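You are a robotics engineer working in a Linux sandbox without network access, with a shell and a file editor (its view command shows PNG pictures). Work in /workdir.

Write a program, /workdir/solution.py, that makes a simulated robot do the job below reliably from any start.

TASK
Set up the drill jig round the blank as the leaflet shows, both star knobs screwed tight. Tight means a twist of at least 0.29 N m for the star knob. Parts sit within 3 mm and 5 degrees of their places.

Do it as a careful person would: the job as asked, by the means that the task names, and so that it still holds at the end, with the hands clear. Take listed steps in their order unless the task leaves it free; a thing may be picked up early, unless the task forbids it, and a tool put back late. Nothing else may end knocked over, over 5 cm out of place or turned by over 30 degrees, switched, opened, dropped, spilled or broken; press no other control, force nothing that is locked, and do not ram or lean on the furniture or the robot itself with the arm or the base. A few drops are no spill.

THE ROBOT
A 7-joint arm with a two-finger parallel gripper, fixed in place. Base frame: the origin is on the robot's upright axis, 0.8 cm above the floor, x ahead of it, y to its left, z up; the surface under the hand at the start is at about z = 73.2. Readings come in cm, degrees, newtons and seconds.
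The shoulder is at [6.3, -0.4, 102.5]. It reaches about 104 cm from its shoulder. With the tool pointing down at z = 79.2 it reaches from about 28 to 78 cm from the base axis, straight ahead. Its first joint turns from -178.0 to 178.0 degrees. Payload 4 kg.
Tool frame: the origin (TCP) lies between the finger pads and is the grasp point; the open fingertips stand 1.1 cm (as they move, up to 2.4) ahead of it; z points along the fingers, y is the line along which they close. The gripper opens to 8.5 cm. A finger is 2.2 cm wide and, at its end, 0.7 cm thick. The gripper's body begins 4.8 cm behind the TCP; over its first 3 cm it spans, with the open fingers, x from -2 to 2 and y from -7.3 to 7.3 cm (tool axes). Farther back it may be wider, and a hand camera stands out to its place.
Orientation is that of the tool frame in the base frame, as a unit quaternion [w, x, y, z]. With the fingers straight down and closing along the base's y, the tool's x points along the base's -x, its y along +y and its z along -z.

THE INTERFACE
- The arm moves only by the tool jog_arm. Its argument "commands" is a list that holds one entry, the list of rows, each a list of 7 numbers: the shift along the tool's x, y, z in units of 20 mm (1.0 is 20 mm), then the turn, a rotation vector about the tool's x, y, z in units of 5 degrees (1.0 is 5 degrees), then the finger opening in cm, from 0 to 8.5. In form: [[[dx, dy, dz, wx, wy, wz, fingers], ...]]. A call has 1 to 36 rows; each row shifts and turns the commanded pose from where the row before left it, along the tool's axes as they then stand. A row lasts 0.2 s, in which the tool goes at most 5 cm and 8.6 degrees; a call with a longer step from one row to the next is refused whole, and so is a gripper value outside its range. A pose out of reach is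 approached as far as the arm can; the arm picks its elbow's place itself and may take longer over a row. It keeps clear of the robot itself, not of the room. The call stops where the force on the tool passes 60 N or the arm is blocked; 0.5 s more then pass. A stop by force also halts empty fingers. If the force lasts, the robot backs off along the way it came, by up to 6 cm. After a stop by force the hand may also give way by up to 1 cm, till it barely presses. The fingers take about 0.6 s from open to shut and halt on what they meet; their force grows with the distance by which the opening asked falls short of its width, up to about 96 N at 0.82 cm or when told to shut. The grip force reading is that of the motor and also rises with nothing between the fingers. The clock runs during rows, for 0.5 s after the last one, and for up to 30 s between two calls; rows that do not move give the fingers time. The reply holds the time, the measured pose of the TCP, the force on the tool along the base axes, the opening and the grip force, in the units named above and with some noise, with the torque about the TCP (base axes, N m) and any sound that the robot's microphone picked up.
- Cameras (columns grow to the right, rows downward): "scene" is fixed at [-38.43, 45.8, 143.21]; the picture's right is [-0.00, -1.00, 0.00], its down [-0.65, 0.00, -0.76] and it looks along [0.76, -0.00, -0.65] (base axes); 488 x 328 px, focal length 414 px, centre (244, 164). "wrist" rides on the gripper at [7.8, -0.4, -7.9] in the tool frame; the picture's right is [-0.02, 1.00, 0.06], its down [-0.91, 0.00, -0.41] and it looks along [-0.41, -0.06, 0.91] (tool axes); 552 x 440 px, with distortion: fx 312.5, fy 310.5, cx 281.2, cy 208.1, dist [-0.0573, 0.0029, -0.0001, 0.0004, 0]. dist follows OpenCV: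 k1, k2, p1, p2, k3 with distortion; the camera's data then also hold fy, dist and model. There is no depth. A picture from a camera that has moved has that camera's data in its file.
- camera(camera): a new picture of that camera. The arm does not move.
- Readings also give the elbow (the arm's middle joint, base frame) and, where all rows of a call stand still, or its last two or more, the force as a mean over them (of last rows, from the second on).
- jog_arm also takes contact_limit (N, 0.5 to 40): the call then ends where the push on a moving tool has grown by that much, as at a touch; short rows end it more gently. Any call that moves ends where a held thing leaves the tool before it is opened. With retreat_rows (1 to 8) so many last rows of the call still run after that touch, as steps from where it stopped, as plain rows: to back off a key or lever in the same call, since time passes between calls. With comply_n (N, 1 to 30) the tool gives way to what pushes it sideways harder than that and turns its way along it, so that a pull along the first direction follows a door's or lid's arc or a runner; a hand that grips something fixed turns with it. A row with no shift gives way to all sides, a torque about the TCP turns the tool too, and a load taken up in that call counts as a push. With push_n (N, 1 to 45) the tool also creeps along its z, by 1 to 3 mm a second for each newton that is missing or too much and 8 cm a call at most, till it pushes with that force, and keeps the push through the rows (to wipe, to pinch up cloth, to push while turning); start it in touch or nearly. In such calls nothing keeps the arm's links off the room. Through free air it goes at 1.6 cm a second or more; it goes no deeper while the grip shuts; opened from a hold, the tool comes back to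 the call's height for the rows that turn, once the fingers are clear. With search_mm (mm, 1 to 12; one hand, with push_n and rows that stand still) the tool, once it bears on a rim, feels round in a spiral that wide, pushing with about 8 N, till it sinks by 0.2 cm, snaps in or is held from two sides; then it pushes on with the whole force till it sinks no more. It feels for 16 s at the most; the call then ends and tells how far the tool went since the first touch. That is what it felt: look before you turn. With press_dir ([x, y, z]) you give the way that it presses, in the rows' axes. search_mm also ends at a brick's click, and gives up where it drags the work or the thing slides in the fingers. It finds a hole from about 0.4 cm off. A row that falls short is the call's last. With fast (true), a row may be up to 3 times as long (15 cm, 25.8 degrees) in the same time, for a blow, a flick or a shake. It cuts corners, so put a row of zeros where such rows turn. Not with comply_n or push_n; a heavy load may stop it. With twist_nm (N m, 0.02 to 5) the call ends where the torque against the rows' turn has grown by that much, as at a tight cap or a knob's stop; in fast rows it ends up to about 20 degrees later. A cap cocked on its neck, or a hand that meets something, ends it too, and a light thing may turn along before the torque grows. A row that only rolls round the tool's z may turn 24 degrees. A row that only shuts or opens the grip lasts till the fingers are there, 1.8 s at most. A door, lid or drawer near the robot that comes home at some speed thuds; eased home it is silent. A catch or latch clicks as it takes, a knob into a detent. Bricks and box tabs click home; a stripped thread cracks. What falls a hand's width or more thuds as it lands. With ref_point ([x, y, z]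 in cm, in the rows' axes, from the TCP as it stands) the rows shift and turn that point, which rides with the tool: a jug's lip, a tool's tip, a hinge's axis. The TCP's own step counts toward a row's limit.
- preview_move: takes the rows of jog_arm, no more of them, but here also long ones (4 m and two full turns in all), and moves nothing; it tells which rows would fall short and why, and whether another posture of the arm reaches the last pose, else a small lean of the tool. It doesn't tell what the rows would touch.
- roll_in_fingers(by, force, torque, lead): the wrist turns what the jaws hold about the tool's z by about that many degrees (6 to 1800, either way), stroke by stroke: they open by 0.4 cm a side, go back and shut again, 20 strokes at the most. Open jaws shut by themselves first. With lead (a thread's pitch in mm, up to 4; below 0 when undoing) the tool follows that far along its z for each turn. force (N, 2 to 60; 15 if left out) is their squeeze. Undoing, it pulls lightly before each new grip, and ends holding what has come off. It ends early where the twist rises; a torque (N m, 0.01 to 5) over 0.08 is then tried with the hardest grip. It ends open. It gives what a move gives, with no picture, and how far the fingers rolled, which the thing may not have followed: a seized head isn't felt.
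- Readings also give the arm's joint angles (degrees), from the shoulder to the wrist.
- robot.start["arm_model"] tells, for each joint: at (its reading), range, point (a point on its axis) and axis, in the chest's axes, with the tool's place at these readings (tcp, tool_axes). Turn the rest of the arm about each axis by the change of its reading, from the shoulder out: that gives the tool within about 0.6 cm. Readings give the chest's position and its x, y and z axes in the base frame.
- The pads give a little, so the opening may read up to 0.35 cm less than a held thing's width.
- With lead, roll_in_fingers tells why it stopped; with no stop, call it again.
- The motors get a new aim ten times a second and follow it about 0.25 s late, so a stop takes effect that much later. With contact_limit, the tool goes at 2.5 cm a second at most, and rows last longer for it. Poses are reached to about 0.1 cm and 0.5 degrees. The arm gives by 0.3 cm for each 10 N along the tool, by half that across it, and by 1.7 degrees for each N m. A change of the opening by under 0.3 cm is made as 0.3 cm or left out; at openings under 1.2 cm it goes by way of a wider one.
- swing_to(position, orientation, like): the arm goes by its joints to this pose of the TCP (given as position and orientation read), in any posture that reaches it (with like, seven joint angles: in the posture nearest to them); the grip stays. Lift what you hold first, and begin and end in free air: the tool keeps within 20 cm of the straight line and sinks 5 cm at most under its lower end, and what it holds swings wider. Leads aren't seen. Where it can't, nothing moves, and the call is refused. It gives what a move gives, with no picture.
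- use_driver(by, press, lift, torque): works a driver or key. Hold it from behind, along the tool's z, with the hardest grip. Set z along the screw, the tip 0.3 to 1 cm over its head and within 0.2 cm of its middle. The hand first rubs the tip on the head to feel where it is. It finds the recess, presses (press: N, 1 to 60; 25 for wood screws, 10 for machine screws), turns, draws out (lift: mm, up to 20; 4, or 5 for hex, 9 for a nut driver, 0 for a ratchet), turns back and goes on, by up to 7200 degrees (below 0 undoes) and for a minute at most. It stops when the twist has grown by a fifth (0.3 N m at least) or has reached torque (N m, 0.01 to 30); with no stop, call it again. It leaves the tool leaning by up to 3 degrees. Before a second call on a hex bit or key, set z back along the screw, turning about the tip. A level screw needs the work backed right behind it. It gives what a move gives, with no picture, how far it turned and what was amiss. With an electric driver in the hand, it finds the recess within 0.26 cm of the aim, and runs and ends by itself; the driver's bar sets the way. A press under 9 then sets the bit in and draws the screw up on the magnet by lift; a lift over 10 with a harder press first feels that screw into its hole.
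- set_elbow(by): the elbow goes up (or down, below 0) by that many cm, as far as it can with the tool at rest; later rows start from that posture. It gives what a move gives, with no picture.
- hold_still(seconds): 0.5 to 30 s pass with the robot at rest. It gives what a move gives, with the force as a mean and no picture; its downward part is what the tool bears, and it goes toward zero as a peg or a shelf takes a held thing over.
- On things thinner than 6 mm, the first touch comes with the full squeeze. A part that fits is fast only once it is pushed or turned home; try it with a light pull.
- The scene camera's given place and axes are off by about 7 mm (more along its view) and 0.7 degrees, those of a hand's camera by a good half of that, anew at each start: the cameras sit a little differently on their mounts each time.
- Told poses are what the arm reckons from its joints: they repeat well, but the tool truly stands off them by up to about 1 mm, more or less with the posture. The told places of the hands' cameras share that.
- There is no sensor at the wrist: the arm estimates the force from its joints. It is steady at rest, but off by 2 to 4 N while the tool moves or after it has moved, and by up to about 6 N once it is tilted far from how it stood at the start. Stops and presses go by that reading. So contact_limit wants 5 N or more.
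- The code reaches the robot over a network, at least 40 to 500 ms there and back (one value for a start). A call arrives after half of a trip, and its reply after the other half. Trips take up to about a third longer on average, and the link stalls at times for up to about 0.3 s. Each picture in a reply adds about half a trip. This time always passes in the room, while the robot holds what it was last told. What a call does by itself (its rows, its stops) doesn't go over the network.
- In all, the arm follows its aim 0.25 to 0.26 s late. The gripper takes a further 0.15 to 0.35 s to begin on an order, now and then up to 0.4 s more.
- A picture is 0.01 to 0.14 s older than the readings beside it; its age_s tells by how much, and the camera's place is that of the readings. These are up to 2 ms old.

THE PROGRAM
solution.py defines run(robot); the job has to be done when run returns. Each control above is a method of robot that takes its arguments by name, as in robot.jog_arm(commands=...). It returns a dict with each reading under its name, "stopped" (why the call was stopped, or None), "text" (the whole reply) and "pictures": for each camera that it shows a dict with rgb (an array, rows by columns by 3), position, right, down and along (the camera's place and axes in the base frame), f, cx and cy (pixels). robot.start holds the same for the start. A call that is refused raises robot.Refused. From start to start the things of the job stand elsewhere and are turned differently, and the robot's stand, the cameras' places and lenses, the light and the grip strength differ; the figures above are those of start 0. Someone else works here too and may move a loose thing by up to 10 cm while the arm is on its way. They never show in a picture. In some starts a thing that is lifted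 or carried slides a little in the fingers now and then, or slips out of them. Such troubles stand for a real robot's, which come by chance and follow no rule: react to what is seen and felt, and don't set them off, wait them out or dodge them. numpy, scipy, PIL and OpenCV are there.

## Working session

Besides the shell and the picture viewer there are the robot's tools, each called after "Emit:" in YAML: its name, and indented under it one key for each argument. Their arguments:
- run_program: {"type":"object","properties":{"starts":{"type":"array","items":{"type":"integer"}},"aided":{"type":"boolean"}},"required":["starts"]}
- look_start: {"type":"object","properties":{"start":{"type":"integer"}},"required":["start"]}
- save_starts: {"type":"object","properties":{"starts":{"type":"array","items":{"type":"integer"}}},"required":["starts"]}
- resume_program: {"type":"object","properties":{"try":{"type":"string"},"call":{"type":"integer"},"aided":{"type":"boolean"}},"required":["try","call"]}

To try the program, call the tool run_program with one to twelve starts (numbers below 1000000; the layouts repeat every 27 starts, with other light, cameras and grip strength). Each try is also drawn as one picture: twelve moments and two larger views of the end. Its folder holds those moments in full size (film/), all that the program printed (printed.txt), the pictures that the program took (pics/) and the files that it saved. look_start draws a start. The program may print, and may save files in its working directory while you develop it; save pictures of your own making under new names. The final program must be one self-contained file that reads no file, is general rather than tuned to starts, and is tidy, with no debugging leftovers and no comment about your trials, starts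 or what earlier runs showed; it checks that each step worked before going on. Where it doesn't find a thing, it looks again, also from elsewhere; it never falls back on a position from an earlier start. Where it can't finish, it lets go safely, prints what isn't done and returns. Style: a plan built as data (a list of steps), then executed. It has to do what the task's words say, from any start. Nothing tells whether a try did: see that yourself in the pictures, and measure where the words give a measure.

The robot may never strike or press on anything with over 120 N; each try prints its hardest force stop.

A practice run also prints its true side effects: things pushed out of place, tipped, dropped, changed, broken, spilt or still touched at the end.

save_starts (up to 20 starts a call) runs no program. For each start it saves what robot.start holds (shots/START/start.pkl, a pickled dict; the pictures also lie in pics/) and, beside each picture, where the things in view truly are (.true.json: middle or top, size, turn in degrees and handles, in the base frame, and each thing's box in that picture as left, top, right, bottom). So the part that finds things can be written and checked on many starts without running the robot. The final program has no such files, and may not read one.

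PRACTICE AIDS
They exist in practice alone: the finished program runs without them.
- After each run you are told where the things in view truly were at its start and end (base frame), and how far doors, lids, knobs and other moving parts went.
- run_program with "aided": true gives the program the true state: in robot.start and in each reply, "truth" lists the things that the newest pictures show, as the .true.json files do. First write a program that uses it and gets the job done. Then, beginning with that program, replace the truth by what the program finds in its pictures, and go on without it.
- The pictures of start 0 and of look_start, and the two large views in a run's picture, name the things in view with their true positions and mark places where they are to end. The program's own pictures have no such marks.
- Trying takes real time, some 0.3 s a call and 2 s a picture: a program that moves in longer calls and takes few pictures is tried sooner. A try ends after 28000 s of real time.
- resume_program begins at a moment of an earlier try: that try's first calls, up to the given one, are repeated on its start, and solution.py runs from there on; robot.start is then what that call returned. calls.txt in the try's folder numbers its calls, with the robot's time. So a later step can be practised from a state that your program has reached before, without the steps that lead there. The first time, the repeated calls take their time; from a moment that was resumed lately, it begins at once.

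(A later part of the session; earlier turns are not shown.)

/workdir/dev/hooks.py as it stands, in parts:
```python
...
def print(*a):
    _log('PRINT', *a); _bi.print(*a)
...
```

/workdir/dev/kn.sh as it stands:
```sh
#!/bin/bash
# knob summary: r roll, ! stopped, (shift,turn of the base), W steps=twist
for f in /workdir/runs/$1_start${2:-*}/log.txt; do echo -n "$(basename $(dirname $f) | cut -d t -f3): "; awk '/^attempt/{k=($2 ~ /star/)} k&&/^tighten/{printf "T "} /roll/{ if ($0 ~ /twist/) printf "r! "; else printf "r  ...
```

Emit:
run_program:
  starts: [262,271,272,273,274,275,276,277,278,279,280,282]

```text
start 262: the program ran to its end; ended at 1158 s after 487 calls; force stops 0; side effects: none; picture: runs/032_start262/film.png
truly, at the start (base frame, cm): jig base middle [40.8, 44.8, 77.1], turned -45.0 degrees; locating pin middle [55.6, 15.5, 75.2], turned 85.0 degrees; rest button middle [26.9, 53.7, 74.7], turned 179.0 degrees; locating pin middle [29.3, 76.8, 75.2], turned -121.0 degrees; rest button middle [16.9, 62.0, 74.7], turned -65.0 degrees; aluminium blank middle [24.5, 66.1, 74.2], turned -29.0 degrees; bush plate middle [30.7, 35.8, 75.2], turned -40.0 degrees; gold drill bush middle [34.3, 60.3, 74.7], turned -72.0 degrees; black drill bush middle [35.0, 40.2, 74.7], turned -166.0 degrees; black drill bush middle [32.3, 56.1, 74.7], turned -140.0 degrees; gold drill bush middle [42.4, 19.7, 74.7], turned -59.0 degrees; spacer middle [31.8, 42.6, 75.0], turned 97.0 degrees; thick washer middle [52.6, 34.5, 75.3], turned 116.0 degrees; spacer middle [68.9, 27.8, 75.0], turned 164.0 degrees; thick washer middle [57.9, 29.1, 75.3], turned 142.0 degrees; star knob middle [41.8, 54.9, 75.1], turned 178.0 degrees
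truly, at the end (base frame, cm): 
Picture 2 of the leaflet: the rest button is not where it was.
The jig is set up and both knobs are tight.

start 271: the program ran to its end; ended at 1396 s after 498 calls; force stops 0; side effects: none; picture: runs/032_start271/film.png
truly, at the start (base frame, cm): jig base middle [43.3, 42.0, 78.8], turned -34.0 degrees; locating pin middle [19.6, 55.8, 76.7], turned -147.0 degrees; rest button middle [8.2, 48.9, 76.2], turned 41.0 degrees; locating pin middle [38.8, 57.4, 76.7], turned 134.0 degrees; rest button middle [43.5, 32.0, 76.2], turned -40.0 degrees; aluminium blank middle [58.7, 24.3, 75.6], turned -38.0 degrees; bush plate middle [36.6, 30.4, 76.6], turned -41.0 degrees; gold drill bush middle [67.2, 18.8, 76.2], turned -5.0 degrees; black drill bush middle [53.4, 15.8, 76.2], turned -45.0 degrees; black drill bush middle [28.6, 56.9, 76.2], turned 87.0 degrees; gold drill bush middle [25.8, 53.8, 76.2], turned 45.0 degrees; spacer middle [22.5, 63.8, 76.5], turned 45.0 degrees; thick washer middle [34.5, 61.0, 76.6], turned -44.0 degrees; spacer middle [22.1, 59.2, 76.5], turned -154.0 degrees; thick washer middle [28.0, 66.8, 76.6], turned 126.0 degrees; star knob middle [59.6, 35.8, 76.6], turned 139.0 degrees
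truly, at the end (base frame, cm): jig base middle [43.6, 42.2, 78.8], turned -36.0 degrees; aluminium blank middle [43.7, 42.2, 78.8], turned -36.0 degrees; bush plate middle [43.7, 42.2, 80.6], turned -36.0 degrees; gold drill bush middle [40.1, 44.8, 81.1], turned 34.0 degrees; black drill bush middle [42.5, 43.1, 81.1], turned -90.0 degrees; black drill bush middle [44.9, 41.3, 81.1], turned -18.0 degrees; gold drill bush middle [47.3, 39.5, 81.1], turned 12.0 degrees; spacer middle [35.8, 48.0, 78.5], turned 104.0 degrees; thick washer middle [51.4, 36.5, 81.4], turned -105.0 degrees; thick washer middle [35.9, 47.9, 81.4], turned -171.0 degrees; star knob middle [51.4, 36.5, 83.4], turned 111.0 degrees; star knob middle [35.9, 47.9, 83.4], turned -30.0 degrees; pin rail middle [19.4, 48.0, 75.6], turned -44.0 degrees; washer pegs middle [31.2, 63.9, 75.8], turned 139.0 degrees; plate rest middle [36.6, 30.4, 75.5], turned -41.0 degrees; drill jig leaflet middle [59.0, 57.0, 88.8], turned -45.0 degrees
The jig is set up and both knobs are tight.

start 272: the program ran to its end; ended at 1212 s after 473 calls; force stops 0; side effects: none; picture: runs/032_start272/film.png
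truly, at the start (base frame, cm): jig base middle [33.9, 54.3, 78.0], turned -47.0 degrees; locating pin middle [7.6, 76.2, 76.0], turned -172.0 degrees; rest button middle [41.8, 28.6, 75.4], turned -97.0 degrees; locating pin middle [16.1, 77.3, 76.0], turned -96.0 degrees; rest button middle [-4.0, 57.4, 75.4], turned 132.0 degrees; aluminium blank middle [46.5, 36.9, 74.9], turned 157.0 degrees; bush plate middle [21.4, 40.7, 75.9], turned 159.0 degrees; gold drill bush middle [14.7, 58.3, 75.4], turned -42.0 degrees; black drill bush middle [51.1, 43.9, 75.4], turned -33.0 degrees; black drill bush middle [11.5, 61.8, 75.4], turned -8.0 degrees; gold drill bush middle [20.1, 54.3, 75.4], turned -144.0 degrees; spacer middle [30.0, 45.7, 75.8], turned 52.0 degrees; thick washer middle [15.0, 65.8, 75.9], turned 136.0 degrees; spacer middle [35.0, 31.2, 75.8], turned 47.0 degrees; thick washer middle [9.4, 71.5, 75.9], turned -55.0 degrees; star knob middle [46.5, 23.8, 75.9], turned 35.0 degrees
truly, at the end (base frame, cm): jig base middle [33.9, 54.4, 78.0], turned -47.0 degrees; aluminium blank middle [34.0, 54.4, 78.0], turned -47.0 degrees; bush plate middle [33.9, 54.4, 79.7], turned 133.0 degrees; gold drill bush middle [31.0, 57.7, 80.2], turned -69.0 degrees; black drill bush middle [34.9, 53.4, 80.2], turned 53.0 degrees; black drill bush middle [32.9, 55.5, 80.2], turned 85.0 degrees; gold drill bush middle [36.9, 51.3, 80.2], turned -159.0 degrees; thick washer middle [40.3, 47.5, 80.5], turned 161.0 degrees; thick washer middle [27.6, 61.3, 80.5], turned -8.0 degrees; star knob middle [27.6, 61.3, 82.4], turned -67.0 degrees; star knob middle [40.3, 47.5, 82.4], turned -176.0 degrees; drill jig leaflet middle [44.7, 69.7, 88.6], turned -37.0 degrees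; washer pegs middle [12.2, 68.6, 75.1], turned 133.0 degrees; plate rest middle [22.3, 41.6, 74.8], turned -28.0 degrees; pin rail middle [3.7, 55.6, 74.9], turned -37.0 degrees
The jig is set up and both knobs are tight.

start 273: the program ran to its end; ended at 1443 s after 561 calls; force stops 0; side effects: none; picture: runs/032_start273/film.png
truly, at the start (base frame, cm): jig base middle [33.3, 50.5, 77.5], turned -22.0 degrees; locating pin middle [5.7, 69.6, 75.6], turned 81.0 degrees; rest button middle [4.7, 51.6, 75.1], turned -20.0 degrees; locating pin middle [12.5, 59.3, 75.6], turned 26.0 degrees; rest button middle [4.4, 64.6, 75.1], turned 172.0 degrees; aluminium blank middle [16.7, 69.6, 74.6], turned -54.0 degrees; bush plate middle [25.1, 40.1, 75.7], turned -15.0 degrees; gold drill bush middle [29.5, 64.6, 75.1], turned -137.0 degrees; black drill bush middle [10.2, 62.1, 75.1], turned 76.0 degrees; black drill bush middle [34.0, 32.0, 75.1], turned 159.0 degrees; gold drill bush middle [16.4, 49.7, 75.1], turned 81.0 degrees; spacer middle [42.3, 55.9, 75.4], turned 66.0 degrees; thick washer middle [46.3, 32.8, 75.7], turned 110.0 degrees; spacer middle [18.0, 55.6, 75.4], turned -108.0 degrees; thick washer middle [51.0, 27.1, 75.7], turned -42.0 degrees; star knob middle [34.4, 62.4, 75.5], turned -19.0 degrees
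truly, at the end (base frame, cm): jig base middle [33.4, 50.5, 77.5], turned -22.0 degrees; rest button middle [34.0, 52.1, 75.8], turned -24.0 degrees; aluminium blank middle [33.4, 50.6, 77.5], turned 157.0 degrees; bush plate middle [33.4, 50.6, 79.1], turned -22.0 degrees; gold drill bush middle [29.7, 52.1, 79.5], turned 176.0 degrees; black drill bush middle [32.2, 51.1, 79.5], turned -9.0 degrees; black drill bush middle [34.7, 50.1, 79.5], turned 88.0 degrees; gold drill bush middle [37.2, 49.0, 79.5], turned 34.0 degrees; thick washer middle [41.4, 47.3, 79.8], turned 9.0 degrees; spacer middle [25.3, 53.8, 77.2], turned -20.0 degrees; thick washer middle [25.4, 53.9, 79.8], turned -30.0 degrees; star knob middle [41.4, 47.3, 81.6], turned 174.0 degrees; star knob middle [25.3, 53.8, 81.6], turned -19.0 degrees; plate rest middle [24.7, 41.5, 74.6], turned -34.0 degrees; pin rail middle [6.6, 57.5, 74.6], turned -40.0 degrees; drill jig leaflet middle [48.6, 69.1, 88.0], turned -40.0 degrees
Picture 2 of the leaflet: no rest button is in sight.
Picture 7 of the leaflet: the fingers missed the gold bush.
Picture 8 of the leaflet: the washer left the fingers.
The jig is set up and both knobs are tight.

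start 274: the program ran to its end; ended at 1253 s after 538 calls; force stops 0; side effects: none; picture: runs/032_start274/film.png
truly, at the start (base frame, cm): jig base middle [56.3, 22.6, 78.6], turned -79.0 degrees; locating pin middle [39.0, 28.7, 76.5], turned 47.0 degrees; rest button middle [48.9, -10.9, 76.0], turned -22.0 degrees; locating pin middle [33.2, 36.9, 76.5], turned 113.0 degrees; rest button middle [66.3, 18.7, 76.0], turned 83.0 degrees; aluminium blank middle [54.3, 0.8, 75.4], turned -97.0 degrees; bush plate middle [44.6, 17.7, 76.4], turned 88.0 degrees; gold drill bush middle [46.7, -1.7, 76.0], turned -146.0 degrees; black drill bush middle [58.8, 48.3, 76.0], turned -48.0 degrees; black drill bush middle [64.9, 25.2, 76.0], turned 37.0 degrees; gold drill bush middle [43.8, 41.8, 76.0], turned -145.0 degrees; spacer middle [61.7, 2.3, 76.3], turned 93.0 degrees; thick washer middle [56.9, 40.8, 76.4], turned -163.0 degrees; spacer middle [54.8, 54.7, 76.3], turned -102.0 degrees; thick washer middle [48.6, 38.3, 76.4], turned 10.0 degrees; star knob middle [44.5, 48.8, 76.4], turned 64.0 degrees
truly, at the end (base frame, cm): jig base middle [56.2, 22.6, 78.6], turned -79.0 degrees; aluminium blank middle [56.2, 22.6, 78.5], turned -78.0 degrees; bush plate middle [56.3, 22.6, 80.3], turned 101.0 degrees; gold drill bush middle [55.4, 27.0, 80.8], turned -126.0 degrees; black drill bush middle [56.0, 24.1, 80.8], turned 3.0 degrees; black drill bush middle [56.6, 21.2, 80.8], turned 76.0 degrees; gold drill bush middle [57.1, 18.3, 80.8], turned -153.0 degrees; thick washer middle [54.4, 31.9, 81.1], turned 154.0 degrees; thick washer middle [58.1, 13.3, 81.1], turned -57.0 degrees; star knob middle [54.4, 31.9, 83.0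], turned 9.0 degrees; star knob middle [58.1, 13.3, 83.0], turned 116.0 degrees; washer pegs middle [52.7, 39.5, 75.6], turned -163.0 degrees; drill jig leaflet middle [77.1, 26.3, 87.5], turned -76.0 degrees; plate rest middle [44.5, 14.8, 75.3], turned -94.0 degrees; pin rail middle [36.8, 43.1, 75.4], turned -79.0 degrees
Picture 5 of the leaflet: the spacer is not where it was.
Picture 7 of the leaflet: the gold bush left the fingers.
The jig is set up and both knobs are tight.

start 275: the program ran to its end; ended at 1241 s after 503 calls; force stops 0; side effects: none; picture: runs/032_start275/film.png
truly, at the start (base frame, cm): jig base middle [40.9, 50.1, 77.6], turned -35.0 degrees; locating pin middle [31.8, 64.9, 75.6], turned 142.0 degrees; rest button middle [18.7, 58.7, 75.1], turned 162.0 degrees; locating pin middle [22.3, 60.6, 75.6], turned 135.0 degrees; rest button middle [26.6, 54.9, 75.1], turned 71.0 degrees; aluminium blank middle [22.3, 69.8, 74.6], turned -29.0 degrees; bush plate middle [27.3, 39.1, 75.6], turned 140.0 degrees; gold drill bush middle [36.5, 82.2, 75.1], turned -18.0 degrees; black drill bush middle [18.5, 64.3, 75.1], turned -139.0 degrees; black drill bush middle [60.2, 37.9, 75.1], turned 77.0 degrees; gold drill bush middle [38.6, 42.2, 75.1], turned 89.0 degrees; spacer middle [31.5, 47.6, 75.5], turned -35.0 degrees; thick washer middle [47.3, 35.6, 75.8], turned 145.0 degrees; spacer middle [45.7, 21.3, 75.5], turned -168.0 degrees; thick washer middle [54.7, 32.1, 75.8], turned -35.0 degrees; star knob middle [41.6, 37.5, 75.6], turned -49.0 degrees
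truly, at the end (base frame, cm): jig base middle [45.2, 53.9, 77.6], turned -46.0 degrees; aluminium blank middle [45.2, 53.9, 77.6], turned 133.0 degrees; bush plate middle [45.2, 53.9, 79.3], turned -47.0 degrees; gold drill bush middle [42.3, 57.0, 79.8], turned -54.0 degrees; black drill bush middle [44.3, 54.9, 79.8], turned 91.0 degrees; black drill bush middle [46.2, 52.9, 79.8], turned 178.0 degrees; gold drill bush middle [48.1, 50.9, 79.8], turned 55.0 degrees; spacer middle [51.4, 47.3, 77.3], turned -140.0 degrees; thick washer middle [51.4, 47.4, 80.1], turned 77.0 degrees; thick washer middle [38.9, 60.5, 80.1], turned -11.0 degrees; star knob middle [51.4, 47.3, 81.9], turned -168.0 degrees; star knob middle [38.9, 60.5, 81.9], turned -98.0 degrees; drill jig leaflet middle [55.4, 63.7, 86.8], turned -45.0 degrees; plate rest middle [28.6, 41.0, 74.6], turned -52.0 degrees; pin rail middle [12.6, 58.8, 75.8], turned -46.0 degrees; washer pegs middle [51.0, 33.8, 74.9], turned -25.0 degrees
The jig is set up and both knobs are tight.

start 276: the program ran to its end; ended at 1265 s after 493 calls; force stops 0; side effects: none; picture: runs/032_start276/film.png
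truly, at the start (base frame, cm): jig base middle [37.2, 42.5, 78.5], turned 152.0 degrees; locating pin middle [4.5, 46.7, 76.5], turned -108.0 degrees; rest button middle [11.6, 51.0, 76.0], turned -157.0 degrees; locating pin middle [16.2, 66.9, 76.5], turned 129.0 degrees; rest button middle [24.8, 50.1, 76.0], turned -75.0 degrees; aluminium blank middle [21.6, 58.2, 75.4], turned -142.0 degrees; bush plate middle [27.9, 29.0, 76.5], turned 148.0 degrees; gold drill bush middle [33.9, 56.9, 76.0], turned 147.0 degrees; black drill bush middle [47.6, 16.6, 76.0], turned 177.0 degrees; black drill bush middle [17.0, 73.5, 76.0], turned -74.0 degrees; gold drill bush middle [11.8, 56.9, 76.0], turned 38.0 degrees; spacer middle [49.4, 34.0, 76.3], turned 6.0 degrees; thick washer middle [50.2, 24.4, 76.6], turned 97.0 degrees; spacer middle [16.4, 49.7, 76.3], turned -118.0 degrees; thick washer middle [53.8, 17.5, 76.6], turned -64.0 degrees; star knob middle [68.8, 37.4, 76.4], turned 170.0 degrees
truly, at the end (base frame, cm): jig base middle [37.2, 42.5, 78.5], turned 152.0 degrees; aluminium blank middle [37.2, 42.5, 78.4], turned 152.0 degrees; bush plate middle [37.2, 42.5, 80.1], turned 152.0 degrees; gold drill bush middle [40.9, 40.5, 80.6], turned 95.0 degrees; black drill bush middle [38.4, 41.8, 80.6], turned 119.0 degrees; black drill bush middle [35.9, 43.1, 80.6], turned -7.0 degrees; gold drill bush middle [33.5, 44.5, 80.6], turned 17.0 degrees; thick washer middle [45.1, 38.1, 80.9], turned 81.0 degrees; spacer middle [29.3, 46.8, 78.1], turned -44.0 degrees; thick washer middle [29.2, 46.7, 80.9], turned 13.0 degrees; star knob middle [29.2, 46.8, 82.7], turned 13.0 degrees; star knob middle [45.1, 38.2, 82.7], turned 99.0 degrees; plate rest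 middle [29.9, 29.9, 75.4], turned -34.0 degrees; drill jig leaflet middle [48.5, 62.5, 88.6], turned -37.0 degrees; pin rail middle [7.6, 48.2, 75.5], turned -37.0 degrees; washer pegs middle [51.9, 21.0, 75.8], turned -62.0 degrees
The jig is set up and both knobs are tight.

start 277: the program ran to its end; ended at 1292 s after 550 calls; force stops 0; side effects: none; picture: runs/032_start277/film.png
truly, at the start (base frame, cm): jig base middle [53.6, 38.6, 77.5], turned -72.0 degrees; locating pin middle [37.8, 60.2, 75.5], turned -163.0 degrees; rest button middle [24.1, 45.3, 75.0], turned -134.0 degrees; locating pin middle [58.0, 24.2, 75.5], turned 4.0 degrees; rest button middle [68.8, 13.6, 75.0], turned 25.0 degrees; aluminium blank middle [36.7, 66.7, 74.5], turned -168.0 degrees; bush plate middle [42.1, 25.0, 75.7], turned 118.0 degrees; gold drill bush middle [42.3, 43.7, 75.0], turned -150.0 degrees; black drill bush middle [48.5, 68.9, 75.0], turned -81.0 degrees; black drill bush middle [42.1, 39.2, 75.0], turned -80.0 degrees; gold drill bush middle [43.0, 58.1, 75.0], turned 52.0 degrees; spacer middle [38.3, 52.5, 75.4], turned -122.0 degrees; thick washer middle [55.7, 14.8, 75.6], turned -63.0 degrees; spacer middle [49.1, 29.0, 75.4], turned -151.0 degrees; thick washer middle [60.9, 9.4, 75.6], turned 112.0 degrees; star knob middle [54.5, 2.1, 75.4], turned 42.0 degrees
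truly, at the end (base frame, cm): jig base middle [53.6, 38.5, 77.5], turned -72.0 degrees; aluminium blank middle [53.6, 38.6, 77.4], turned -72.0 degrees; bush plate middle [53.6, 38.5, 79.1], turned 108.0 degrees; gold drill bush middle [54.9, 34.6, 79.5], turned -162.0 degrees; black drill bush middle [53.2, 39.9, 79.5], turned -2.0 degrees; black drill bush middle [54.1, 37.2, 79.5], turned 155.0 degrees; gold drill bush middle [52.4, 42.4, 79.5], turned 33.0 degrees; spacer middle [50.9, 46.9, 77.1], turned -80.0 degrees; thick washer middle [56.3, 30.2, 79.8], turned -56.0 degrees; thick washer middle [50.9, 46.9, 79.8], turned 147.0 degrees; star knob middle [50.9, 46.9, 81.6], turned -123.0 degrees; star knob middle [56.3, 30.2, 81.6], turned -134.0 degrees; drill jig leaflet middle [70.1, 49.8, 88.0], turned -60.0 degrees; plate rest middle [40.8, 27.2, 74.6], turned -54.0 degrees; pin rail middle [28.8, 51.6, 74.5], turned -55.0 degrees; washer pegs middle [58.3, 12.2, 74.8], turned -45.0 degrees
Picture 9 of the leaflet: the star knob does not go in.
The jig is set up and both knobs are tight.

start 278: the program ran to its end; ended at 1356 s after 523 calls; force stops 0; side effects: none; picture: runs/032_start278/film.png
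truly, at the start (base frame, cm): jig base middle [47.0, 42.1, 78.4], turned -38.0 degrees; locating pin middle [23.6, 37.3, 76.2], turned 53.0 degrees; rest button middle [32.4, 67.6, 75.7], turned 143.0 degrees; locating pin middle [45.3, 29.6, 76.2], turned -134.0 degrees; rest button middle [20.6, 42.0, 75.7], turned 161.0 degrees; aluminium blank middle [29.2, 56.9, 75.1], turned -57.0 degrees; bush plate middle [35.4, 31.0, 76.1], turned 119.0 degrees; gold drill bush middle [56.4, 29.8, 75.7], turned 85.0 degrees; black drill bush middle [48.4, 51.1, 75.7], turned -148.0 degrees; black drill bush middle [23.3, 53.7, 75.7], turned 133.0 degrees; gold drill bush middle [28.8, 47.1, 75.7], turned -132.0 degrees; spacer middle [51.9, 14.0, 76.1], turned 27.0 degrees; thick washer middle [55.6, 20.0, 76.3], turned -61.0 degrees; spacer middle [48.4, 23.8, 76.1], turned -138.0 degrees; thick washer middle [59.3, 13.1, 76.3], turned 142.0 degrees; star knob middle [42.8, 69.7, 76.2], turned -129.0 degrees
truly, at the end (base frame, cm): jig base middle [47.1, 42.1, 78.4], turned -38.0 degrees; aluminium blank middle [47.1, 42.1, 78.3], turned 142.0 degrees; bush plate middle [47.1, 42.1, 80.1], turned -38.0 degrees; gold drill bush middle [50.6, 39.3, 80.6], turned 154.0 degrees; black drill bush middle [48.3, 41.1, 80.6], turned 105.0 degrees; black drill bush middle [45.9, 43.0, 80.6], turned 52.0 degrees; gold drill bush middle [43.6, 44.9, 80.6], turned -128.0 degrees; spacer middle [39.5, 48.1, 78.0], turned 138.0 degrees; thick washer middle [54.6, 36.1, 80.9], turned -69.0 degrees; thick washer middle [39.5, 48.1, 80.9], turned -147.0 degrees; star knob middle [54.7, 36.1, 82.9], turned -136.0 degrees; star knob middle [39.5, 48.1, 82.9], turned -6.0 degrees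; plate rest middle [34.9, 33.2, 75.0], turned -49.0 degrees; drill jig leaflet middle [63.7, 54.9, 87.3], turned -47.0 degrees; pin rail middle [18.7, 50.8, 75.2], turned -49.0 degrees; washer pegs middle [57.2, 16.6, 75.4], turned -62.0 degrees
Picture 9 of the leaflet: the star knob is not where it was.
Picture 9 of the leaflet: the star knob left the fingers.
The jig is set up and both knobs are tight.

start 279: the program ran to its end; ended at 1334 s after 532 calls; force stops 0; side effects: none; picture: runs/032_start279/film.png
truly, at the start (base frame, cm): jig base middle [30.0, 51.1, 78.2], turned -39.0 degrees; locating pin middle [16.4, 59.0, 76.3], turned 102.0 degrees; rest button middle [4.2, 59.5, 75.8], turned -72.0 degrees; locating pin middle [-1.7, 61.5, 76.3], turned 127.0 degrees; rest button middle [60.3, 45.8, 75.8], turned 25.0 degrees; aluminium blank middle [11.1, 61.8, 75.3], turned 66.0 degrees; bush plate middle [25.6, 40.4, 76.3], turned 148.0 degrees; gold drill bush middle [13.4, 53.0, 75.8], turned -162.0 degrees; black drill bush middle [19.4, 68.2, 75.8], turned -35.0 degrees; black drill bush middle [7.6, 75.0, 75.8], turned -54.0 degrees; gold drill bush middle [21.3, 33.7, 75.8], turned 171.0 degrees; spacer middle [13.0, 40.3, 76.1], turned 178.0 degrees; thick washer middle [41.5, 32.2, 76.3], turned -163.0 degrees; spacer middle [55.2, 30.0, 76.1], turned 90.0 degrees; thick washer middle [49.9, 31.3, 76.3], turned 178.0 degrees; star knob middle [44.8, 43.1, 76.2], turned -39.0 degrees
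truly, at the end (base frame, cm): 
The jig is set up and both knobs are tight.

start 280: the program ran to its end; ended at 1170 s after 482 calls; force stops 0; side effects: none; picture: runs/032_start280/film.png
truly, at the start (base frame, cm): jig base middle [52.5, 35.9, 77.4], turned 131.0 degrees; locating pin middle [30.0, 50.6, 75.5], turned 110.0 degrees; rest button middle [56.7, 9.3, 75.0], turned -86.0 degrees; locating pin middle [14.1, 42.7, 75.5], turned 15.0 degrees; rest button middle [33.2, 39.0, 75.0], turned -85.0 degrees; aluminium blank middle [34.0, 58.8, 74.5], turned -67.0 degrees; bush plate middle [34.3, 23.7, 75.5], turned 100.0 degrees; gold drill bush middle [25.5, 55.5, 75.0], turned -3.0 degrees; black drill bush middle [22.1, 34.3, 75.0], turned 71.0 degrees; black drill bush middle [39.4, 48.5, 75.0], turned -53.0 degrees; gold drill bush middle [9.3, 48.9, 75.0], turned 75.0 degrees; spacer middle [68.6, 15.0, 75.3], turned -70.0 degrees; thick washer middle [48.2, 19.2, 75.7], turned 96.0 degrees; spacer middle [40.8, 34.0, 75.3], turned -107.0 degrees; thick washer middle [48.2, 11.5, 75.7], turned -98.0 degrees; star knob middle [60.7, 23.2, 75.4], turned -23.0 degrees
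truly, at the end (base frame, cm): jig base middle [52.7, 36.2, 77.4], turned 132.0 degrees; aluminium blank middle [52.6, 36.2, 77.4], turned 132.0 degrees; bush plate middle [52.7, 36.2, 79.1], turned -48.0 degrees; gold drill bush middle [55.4, 33.2, 79.5], turned -42.0 degrees; black drill bush middle [51.7, 37.3, 79.5], turned 155.0 degrees; black drill bush middle [53.6, 35.2, 79.5], turned -161.0 degrees; gold drill bush middle [49.9, 39.3, 79.5], turned 24.0 degrees; spacer middle [46.8, 42.8, 77.1], turned 47.0 degrees; thick washer middle [58.5, 29.7, 79.8], turned 87.0 degrees; thick washer middle [46.8, 42.7, 79.8], turned -5.0 degrees; star knob middle [58.5, 29.6, 81.6], turned -7.0 degrees; star knob middle [46.8, 42.8, 81.6], turned -97.0 degrees; drill jig leaflet middle [62.4, 49.7, 87.2], turned -51.0 degrees; plate rest middle [36.2, 26.0, 74.5], turned -70.0 degrees; pin rail middle [21.5, 43.1, 74.5], turned -51.0 degrees; washer pegs middle [48.3, 15.4, 74.8], turned -91.0 degrees
The jig is set up and both knobs are tight.

start 282: the program ran to its end; ended at 1234 s after 545 calls; force stops 0; side effects: none; picture: runs/032_start282/film.png
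truly, at the start (base frame, cm): jig base middle [36.9, 39.2, 78.0], turned -32.0 degrees; locating pin middle [17.1, 48.7, 76.0], turned -158.0 degrees; rest button middle [18.9, 53.0, 75.6], turned -56.0 degrees; locating pin middle [16.2, 62.7, 76.0], turned 119.0 degrees; rest button middle [21.1, 48.7, 75.6], turned -137.0 degrees; aluminium blank middle [25.5, 56.2, 75.0], turned -26.0 degrees; bush plate middle [30.6, 29.6, 76.1], turned 158.0 degrees; gold drill bush middle [19.6, 66.1, 75.6], turned 44.0 degrees; black drill bush middle [28.1, 63.3, 75.6], turned 76.0 degrees; black drill bush middle [27.9, 67.4, 75.6], turned 43.0 degrees; gold drill bush middle [27.5, 25.9, 75.6], turned 128.0 degrees; spacer middle [16.0, 36.5, 75.9], turned -52.0 degrees; thick washer middle [52.3, 31.3, 76.1], turned -23.0 degrees; spacer middle [56.3, 17.2, 75.9], turned 97.0 degrees; thick washer middle [60.0, 29.0, 76.1], turned 180.0 degrees; star knob middle [68.0, 30.9, 76.0], turned -72.0 degrees
truly, at the end (base frame, cm): jig base middle [38.6, 41.7, 78.0], turned -44.0 degrees; aluminium blank middle [38.6, 41.7, 77.9], turned 136.0 degrees; bush plate middle [38.6, 41.7, 79.6], turned 136.0 degrees; gold drill bush middle [35.6, 44.6, 80.0], turned 13.0 degrees; black drill bush middle [39.6, 40.8, 80.0], turned -40.0 degrees; black drill bush middle [37.6, 42.7, 80.0], turned 120.0 degrees; gold drill bush middle [41.6, 38.9, 80.0], turned 107.0 degrees; thick washer middle [44.9, 35.6, 80.3], turned -78.0 degrees; thick washer middle [32.3, 47.8, 80.3], turned -164.0 degrees; star knob middle [32.3, 47.8, 82.1], turned -155.0 degrees; star knob middle [44.9, 35.6, 82.1], turned -169.0 degrees; plate rest middle [30.4, 30.6, 75.0], turned -42.0 degrees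; drill jig leaflet middle [54.8, 57.8, 87.6], turned -41.0 degrees; pin rail middle [12.1, 46.1, 75.1], turned -42.0 degrees; washer pegs middle [56.2, 30.1, 75.3], turned -15.0 degrees
The jig is set up and both knobs are tight.
```

```bash
cd /workdir; dev/kn.sh 032; for s in runs/032_*; do echo "$(basename $s) $(grep -h feel_height $s/log.txt | awk '{print $6,$15}' | tr -d ']' ) $(grep -h 'find_jig' $s/log.txt | sed 's/.*t0.0 //' | cut -c1-14) $(grep -h 'press #' $s/log.txt | awk '{printf "%s:%s ", substr($2,1,6), $NF}' | cut -c1-150)"; done; for s in 275 282; do echo $s; awk '/^attempt/{a=$2 $3} /track_jig/{s=$0; sub(/.*<jig base \[/,"",s); gsub(/[]y]/,"",s); split(s,b," "); d=sqrt((b[1]-x)^2+(b[2]-y)^2); if(d>.3) print NR,a,b[1],b[2],b[4]; x=b[1];y=b[2]}' runs/032_start$s/log.txt; done
```

```text
262: T r r r! W8=0.05 r! W4=0.71 h-0.05 | T r r r! W18=0.66 h0.06 | 
271: T r r r r! W8=0.14 r! W15=0.75 h0.04 | T r r r r! W8=0.18 r! W10=0.72 h0.04 | 
272: T r r r! W18=0.63 h0.04 | T r r r! W8=0.09 r! W13=0.71 h0.26 | 
273: T r r r! W18=0.62 h-0.01 | T r r r! W18=0.64 h0.11 | 
274: T r r r! W18=0.68 h0.13 | T r r r! W16=0.71 h0.19 | 
275: T r r r! W8=0.05 r! (2.4,-8) W8=0.25 r! (1.3,-6) W5=0.74 h-0.00 | T r r r! W8=0.22 r! (2.0,4) W4=0.94 h0.07 | 
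276: T r r r! W8=0.13 r! W9=0.76 h0.08 | T r r r! W9=0.24 r! W13=0.80 h0.14 | 
277: [the star knob does not go in.] T r r r! W8=0.03 r! W11=0.80 h0.07 | T r r r! W18=0.81 h-0.02 | 
278: T r r r r! W14=0.74 h-0.10 | [the star knob is not where it was.] [the star knob left the fingers.] T r r r r! W18=0.77 h-0.05 | 
279: T r r r r! W8=0.07 r! W8=0.35 W4=0.74 h0.18 | T r r r r! W9=0.15 r! W18=0.68 h0.20 | 
280: T r r r! W8=0.11 r! W8=0.73 h-0.08 | T r r r! W8=0.10 r! W5=0.79 h0.11 | 
282: T r r r! W8=0.02 r! (1.3,-6) W8=0.22 r! (0.8,-4) W9=0.52 W3=0.74 h0.14 | T r r r! W16=0.45 W4=0.71 h0.20 | 
032_start262 73.32 73.5 m0.87> s0.949  #2:loc:0.06 #3:loc:0.05 
032_start271 74.92 74.87 m0.98> s1.072  #2:loc:0.00 #3:loc:0.02 
032_start272 74.28 74.26 m0.98> s1.042  #2:loc:-0.04 #3:loc:-0.00 
032_start273 73.91 73.93 m0.98> s0.966  #2:loc:-0.00 #3:loc:-0.01 
032_start274 74.66 74.72 m0.98> s1.050  #2:loc:0.02 #3:loc:0.02 #12:wa:0.01 #13:wa:0.01 
032_start275 73.9 50.06 m0.98> s1.012  #2:loc:0.02 #3:loc:0.00 
032_start276 74.74 74.75 m0.97> s1.004  #2:loc:0.02 #3:loc:0.00 
032_start277 73.97 73.97 m0.97> s0.978  #2:loc:0.01 #3:loc:-0.02 #12:wa:-0.01 
032_start278 74.43 74.39 m0.97> s1.074  #2:loc:0.04 #3:loc:0.00 
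032_start279 74.62 74.6 m0.97> s0.980  #2:loc:0.00 #3:loc:0.02 
032_start280 73.83 73.85 m0.97> s0.978  #2:loc:-0.01 #3:loc:0.02 
032_start282 74.34 74.37 m0.97> s0.975  #2:loc:-0.00 #3:loc:0.02 #13:wa:0.01 
275
68 #0:restbutton 40.75 50.07 145.6
555 #14:starknob 42.86 51.31 137.1
606 #14:starknob 44.02 52.26 130.4
742 #15:starknob 45.26 53.86 134.1
282
68 #0:restbutton 36.87 39.14 148.3
553 #14:starknob 38.08 40.27 141.9
604 #14:starknob 38.38 41.06 137.2
679 #14:starknob 38.6 41.56 135.1
```

```bash
cd /workdir; python3 -c "
import cv2,numpy as np
I=[cv2.imread(f'runs/032_start{s}/film.png') for s in (262,279,275)]; print(I[0].shape)
I=[i[int(i.shape[0]*.58):] for i in I]; im=np.vstack(I); cv2.imwrite('/tmp/a.png',cv2.resize(im,None,fx=.8,fy=.8,interpolation=cv2.INTER_AREA))"
```

```text
(1000, 1280, 3)
```

View /tmp/a.png

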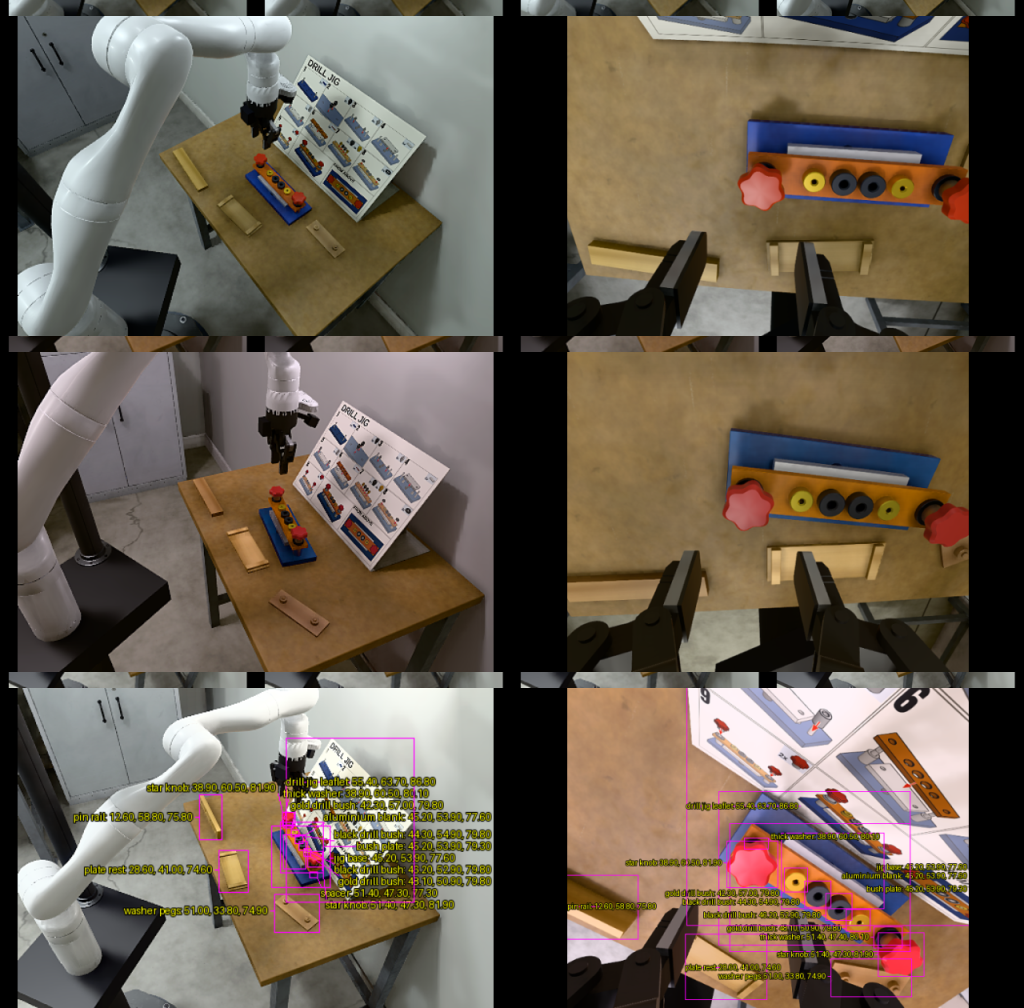

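```bash
cd /workdir; sed -n '508,610p' runs/032_start275/log.txt | grep -v " pic " | cut -c1-185 | sed 's/jog_ //; s/J\[.*//; s/view #14:star knob => //; s/t0.0 //'
```

```text
    315 t796 n3 g5.3  -> <[48.22 44.85 84.28] [67.98  0.16  0.03]> F[-0.  1.  3.] M[-0.04 -0.11  0.15] op5.31/0    
    316 t797 n3 g5.3  -> <[48.2  44.92 84.24] [65.76  0.16  0.03]> F[2. 1. 1.] M[-0.04  0.35  0.06] op5.31/0    
    317 t799 n3 g5.3  -> <[48.2  44.91 84.24] [63.76 -0.    0.  ]> F[3. 0. 2.] M[ 0.04  0.53 -0.1 ] op5.31/0    
    318 t801 n1 g0.0  -> <[48.29 44.87 84.28] [63.76  0.1  -0.06]> F[4. 2. 1.] M[-0.13  0.31 -0.01] op3.97/80    
    319 t802 n1 g3.5  -> <[48.28 44.87 84.28] [63.76  0.1  -0.06]> F[4. 1. 1.] M[ 0.01  0.39 -0.07] op3.97/35    
    320 t804 n6 g3.5 {'push_n': 15.299999999999997} -> <[48.28 44.87 84.28] [63.76  0.19 -0.12]> F[ 1. -3. 15.] M[-0.11  0.59 -0.07] op3.97/36    
  see_jig <jig base [40.79 50.13 73.9 ] y145.3 m0.81> 
    322 t806 n3 g3.5 {'push_n': 15.299999999999997} -> <[48.28 44.87 84.28] [62.01  0.35 -0.08]> F[-1. -2. 16.] M[-0.4   0.    0.25] op3.97/36    
  see_jig <jig base [40.77 50.14 73.9 ] y145.2 m0.80> 
    324 t808 n3 g3.5 {'push_n': 15.299999999999997} -> <[48.27 44.88 84.27] [59.75  0.14 -0.21]> F[ 1. -4. 16.] M[ 0.05  0.76 -0.18] op3.97/37    
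  see_jig <jig base [40.76 50.15 73.9 ] y145.2 m0.80> 
    326 t810 n3 g3.5 {'push_n': 15.299999999999997} -> <[48.27 44.87 84.25] [57.9   0.4  -0.22]> F[-1. -4. 15.] M[-0.42 -0.25 -0.01] op3.97/37    
  see_jig <jig base [40.81 50.15 73.9 ] y145.2 m0.81> 
    328 t812 n3 g3.5 {'push_n': 15.299999999999997} -> <[48.27 44.88 84.23] [55.95  0.3  -0.16]> F[ 1. -2. 15.] M[-0.48  0.23 -0.11] op3.97/37    
  see_jig <jig base [40.79 50.13 73.9 ] y145.2 m0.81> 
    330 t814 n3 g3.5 {'push_n': 15.299999999999997} -> <[48.24 44.86 84.19] [53.75  0.2  -0.36]> F[ 2. -5. 15.] M[ 0.35  0.74 -0.25] op3.97/37    
  see_jig <jig base [40.77 50.13 73.9 ] y145.3 m0.81> 
    332 t816 n3 g3.5 {'push_n': 15.299999999999997} -> <[48.24 44.86 84.16] [51.95  0.11 -0.31]> F[ 2. -2. 14.] M[-0.93 -0.21 -0.16] op3.97/36    
  see_jig <jig base [40.78 50.13 73.9 ] y145.2 m0.80> 
    334 t818 n3 g3.5 {'push_n': 15.299999999999997} -> <[48.25 44.87 84.12] [50.05  0.11 -0.3 ]> F[-2. -2. 11.] M[-0.71 -0.39  0.53] op3.97/35    
  see_jig <jig base [40.78 50.11 73.9 ] y145.1 m0.82> 
    336 t819 n3 g3.5 {'push_n': 15.299999999999997} -> <[48.24 44.88 84.08] [47.9   0.12 -0.3 ]> F[-1. -4. 15.] M[-0.5   0.07 -0.31] op3.97/35    
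  see_jig <jig base [40.8  50.12 73.9 ] y145.2 m0.79> 
    338 t822 n1 g5.1  -> <[48.24 44.88 84.05] [48.01  0.13 -0.56]> F[ 0.  0. -0.] M[0.04 0.02 0.01] op5.12/0    
    339 t823 n1 g5.1  -> <[48.23 44.89 86.18] [48.01 -0.22  0.35]> F[ 3. -1.  1.] M[ 0.22  0.28 -0.18] op5.12/0    
    340 t824 n1 g5.1  -> <[48.3  44.86 87.03] [48.01 -0.01  0.26]> F[1. 1. 2.] M[-0.23  0.08 -0.19] op5.12/0    
  wrench #14:star knob => 0.05 
    341 t826 n1 g5.3  -> <[48.17 44.91 89.19] [48.05  0.12 -0.3 ]> F[-0.  2.  2.] M[-0.2  -0.07  0.07] op5.40/0    
  see_jig <jig base [40.82 50.13 73.9 ] y145.2 m0.90> 
  track_jig None <jig base [40.82 50.13 73.9 ] y145.2 m0.90>
    343 t827 n1 g5.3  -> <[48.31 45.   87.3 ] [48.01 -0.07  0.41]> F[-0.  0.  1.] M[-0.02 -0.1   0.04] op5.40/0    
    344 t829 n6 g5.3 {'contact_limit': 12} -> <[48.4  44.9  84.26] [48.01 -0.26 -0.01]> F[2. 0. 2.] M[-0.15  0.25  0.12] op5.40/0    
    345 t842 roll n1 g0.0 {'by': 1080, 'force': 20, 'torque': 0.08, 'lead': 1.5} -> <[49.25 45.06 84.24] [44.56 -0.07 -1.09]> F[1. 0. 1.] M[-0.06  0.   -0.05] op5.75/0 the twist at the 
    346 t844 n2 g5.3  -> <[48.34 44.87 89.28] [44.41  0.11 -0.04]> F[2. 0. 2.] M[-0.05  0.18 -0.08] op5.35/0    
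    347 t845 n4 g5.3  -> <[48.31 44.86 89.25] [71.77  0.09 -0.07]> F[3. 1. 0.] M[-0.21  0.39  0.01] op5.35/0    
  see_jig <jig base [42.86 51.31 73.9 ] y137.1 m0.62> 
  track_jig None <jig base [42.86 51.31 73.9 ] y137.1 m0.62>
    349 t848 n1 g5.3  -> <[49.51 45.19 87.32] [71.61 -0.05  0.32]> F[2. 2. 1.] M[-0.24  0.3  -0.04] op5.35/0    
    350 t850 n7 g5.3 {'contact_limit': 12} -> <[49.53 45.08 84.24] [71.7   0.19 -0.13]> F[ 0. -0.  1.] M[0.08 0.12 0.23] op5.35/0    
    351 t852 n3 g5.3  -> <[49.54 45.09 84.29] [69.64  0.19 -0.13]> F[ 2. -0.  2.] M[-0.13  0.21  0.14] op5.35/0    
    352 t853 n3 g5.3  -> <[49.54 45.09 84.29] [67.73  0.19 -0.13]> F[0. 1. 1.] M[-0.14  0.13  0.11] op5.35/0    
    353 t854 n3 g5.3  -> <[49.53 45.06 84.32] [65.76  0.19 -0.12]> F[1. 1. 1.] M[-0.31  0.23  0.08] op5.35/0    
    354 t856 n3 g5.3  -> <[49.53 45.06 84.33] [63.76  0.19 -0.12]> F[1. 0. 1.] M[-0.15  0.18  0.09] op5.35/0    
    355 t858 n1 g0.0  -> <[49.51 45.06 84.34] [63.76  0.22  0.13]> F[-5.  5.  5.] M[-1.36 -0.87  0.43] op4.03/81    
    356 t860 n1 g3.5  -> <[49.48 45.12 84.28] [63.75  0.21  0.55]> F[-2.  3.  5.] M[-1.   -1.1   0.43] op4.03/44    
    357 t862 n6 g3.5 {'push_n': 23.5} -> <[49.47 45.11 84.24] [64.01  0.6   0.3 ]> F[-8. -8. 26.] M[-0.54 -0.27  0.44] op4.03/44    
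  see_jig <jig base [42.89 51.47 73.9 ] y136.0 m0.79> 
    359 t864 n3 g3.5 {'push_n': 23.5} -> <[49.45 45.1  84.21] [61.85  0.73  0.1 ]> F[-8. -5. 24.] M[-0.73 -0.15  0.39] op4.03/43    
  see_jig <jig base [42.9  51.47 73.9 ] y135.9 m0.77> 
    361 t865 n3 g3.5 {'push_n': 23.5} -> <[49.45 45.11 84.18] [60.    0.67  0.01]> F[-6. -5. 23.] M[0.21 1.1  0.42] op4.03/42    
  see_jig <jig base [42.89 51.48 73.9 ] y135.9 m0.81> 
    363 t867 n3 g3.5 {'push_n': 23.5} -> <[49.45 45.11 84.16] [58.05  0.67  0.02]> F[-5. -5. 24.] M[0.29 1.42 0.5 ] op4.03/42    
  see_jig <jig base [42.88 51.47 73.9 ] y136.0 m0.81> 
    365 t869 n3 g3.5 {'push_n': 23.5} -> <[49.46 45.11 84.12] [56.05  0.46 -0.11]> F[-5. -7. 24.] M[ 0.54  1.13 -0.49] op4.03/42    
  see_jig <jig base [42.87 51.49 73.9 ] y136.0 m0.81> 
    367 t871 n3 g3.5 {'push_n': 23.5} -> <[49.46 45.11 84.08] [54.1   0.41  0.05]> F[-9. -7. 24.] M[-0.65 -0.75 -0.15] op4.03/42    
  see_jig <jig base [42.9  51.47 73.9 ] y136.0 m0.79> 
    369 t873 n3 g3.5 {'push_n': 23.5} -> <[49.45 45.11 84.03] [52.36  0.31  0.1 ]> F[-8. -7. 24.] M[-0.61 -0.73 -0.1 ] op4.03/42    
  see_jig <jig base [42.91 51.5  73.9 ] y136.0 m0.79> 
    371 t875 n3 g3.5 {'push_n': 23.5} -> <[49.44 45.11 83.99] [50.41  0.62 -0.04]> F[-6. -6. 22.] M[ 0.74  0.92 -0.1 ] op4.03/42    
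  see_jig <jig base [42.91 51.48 73.9 ] y136.0 m0.81> 
    373 t877 n3 g3.5 {'push_n': 23.5} -> <[49.45 45.12 83.93] [48.57  0.51  0.02]> F[-8. -7. 25.] M[-0.58 -0.53  0.46] op4.03/42    
  see_jig <jig base [42.92 51.5  73.9 ] y135.9 m0.79> 
    375 t879 n1 g5.1  -> <[49.45 45.11 83.88] [48.41  0.35  0.22]> F[1. 2. 4.] M[-0.37  0.24  0.09] op5.17/0    
    376 t880 n1 g5.1  -> <[49.52 44.98 85.46] [47.9  -0.34 -0.48]> F[0. 0. 2.] M[-0.03  0.17 -0.06] op5.17/0    
    377 t881 n1 g5.1  -> <[49.48 45.24 86.91] [48.41  0.2   0.16]> F[0. 1. 3.] M[-0.1  -0.01 -0.09] op5.17/0    
  wrench #14:star knob => 0.25 
    378 t882 n1 g5.3  -> <[49.53 45.04 89.26] [48.26 -0.05 -0.1 ]> F[3. 2. 3.] M[-0.32  0.42 -0.07] op5.17/0    
  see_jig <jig base [42.94 51.5  73.9 ] y135.9 m0.87> 
  track_jig None <jig base [42.94 51.5  73.9 ] y135.9 m0.87>
    380 t884 n1 g5.3  -> <[49.45 45.21 87.26] [48.41 -0.2  -0.16]> F[1. 0. 2.] M[-0.17  0.27 -0.03] op5.17/0    
    381 t886 n6 g5.3 {'contact_limit': 12} -> <[49.47 45.19 84.29] [48.41 -0.01  0.26]> F[1. 1. 2.] M[-0.02  0.24  0.16] op5.17/0    
    382 t898 roll n1 g0.0 {'by': 1080, 'force': 20, 'torque': 0.08, 'lead': 1.5} -> <[49.83 45.32 84.16] [44.16  0.55 -0.47]> F[2. 0. 1.] M[-0.22  0.19 -0.08] op5.92/0 the twist at the 
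    383 t900 n2 g5.3  -> <[49.44 45.18 89.2 ] [44.16 -0.15 -0.06]> F[1. 2. 1.] M[-0.32  0.07  0.09] op5.31/0    
    384 t901 n4 g5.3  -> <[49.46 45.18 89.18] [71.04 -0.08  0.48]> F[ 1.  1. -1.] M[-0.2   0.05  0.  ] op5.31/0    
  see_jig <jig base [44.02 52.26 73.9 ] y130.4 m0.69> 
  track_jig None <jig base [44.02 52.26 73.9 ] y130.4 m0.69>
    386 t903 n1 g5.3  -> <[50.01 45.3  87.33] [70.88 -0.11 -0.35]> F[0. 1. 2.] M[-0.17 -0.01  0.12] op5.31/0    
    387 t905 n7 g5.3 {'contact_limit': 12} -> <[49.85 45.36 84.3 ] [70.88  0.23  0.12]> F[2. 0. 2.] M[0.03 0.22 0.16] op5.31/0    
    388 t906 n3 g5.3  -> <[49.88 45.34 84.34] [69.06  0.32  0.06]> F[2. 0. 3.] M[0.06 0.37 0.05] op5.31/0    
    389 t908 n3 g5.3  -> <[49.88 45.34 84.34] [67.32  0.32  0.06]> F[ 0. -0.  3.] M[ 0.11 -0.05  0.05] op5.31/0    
```

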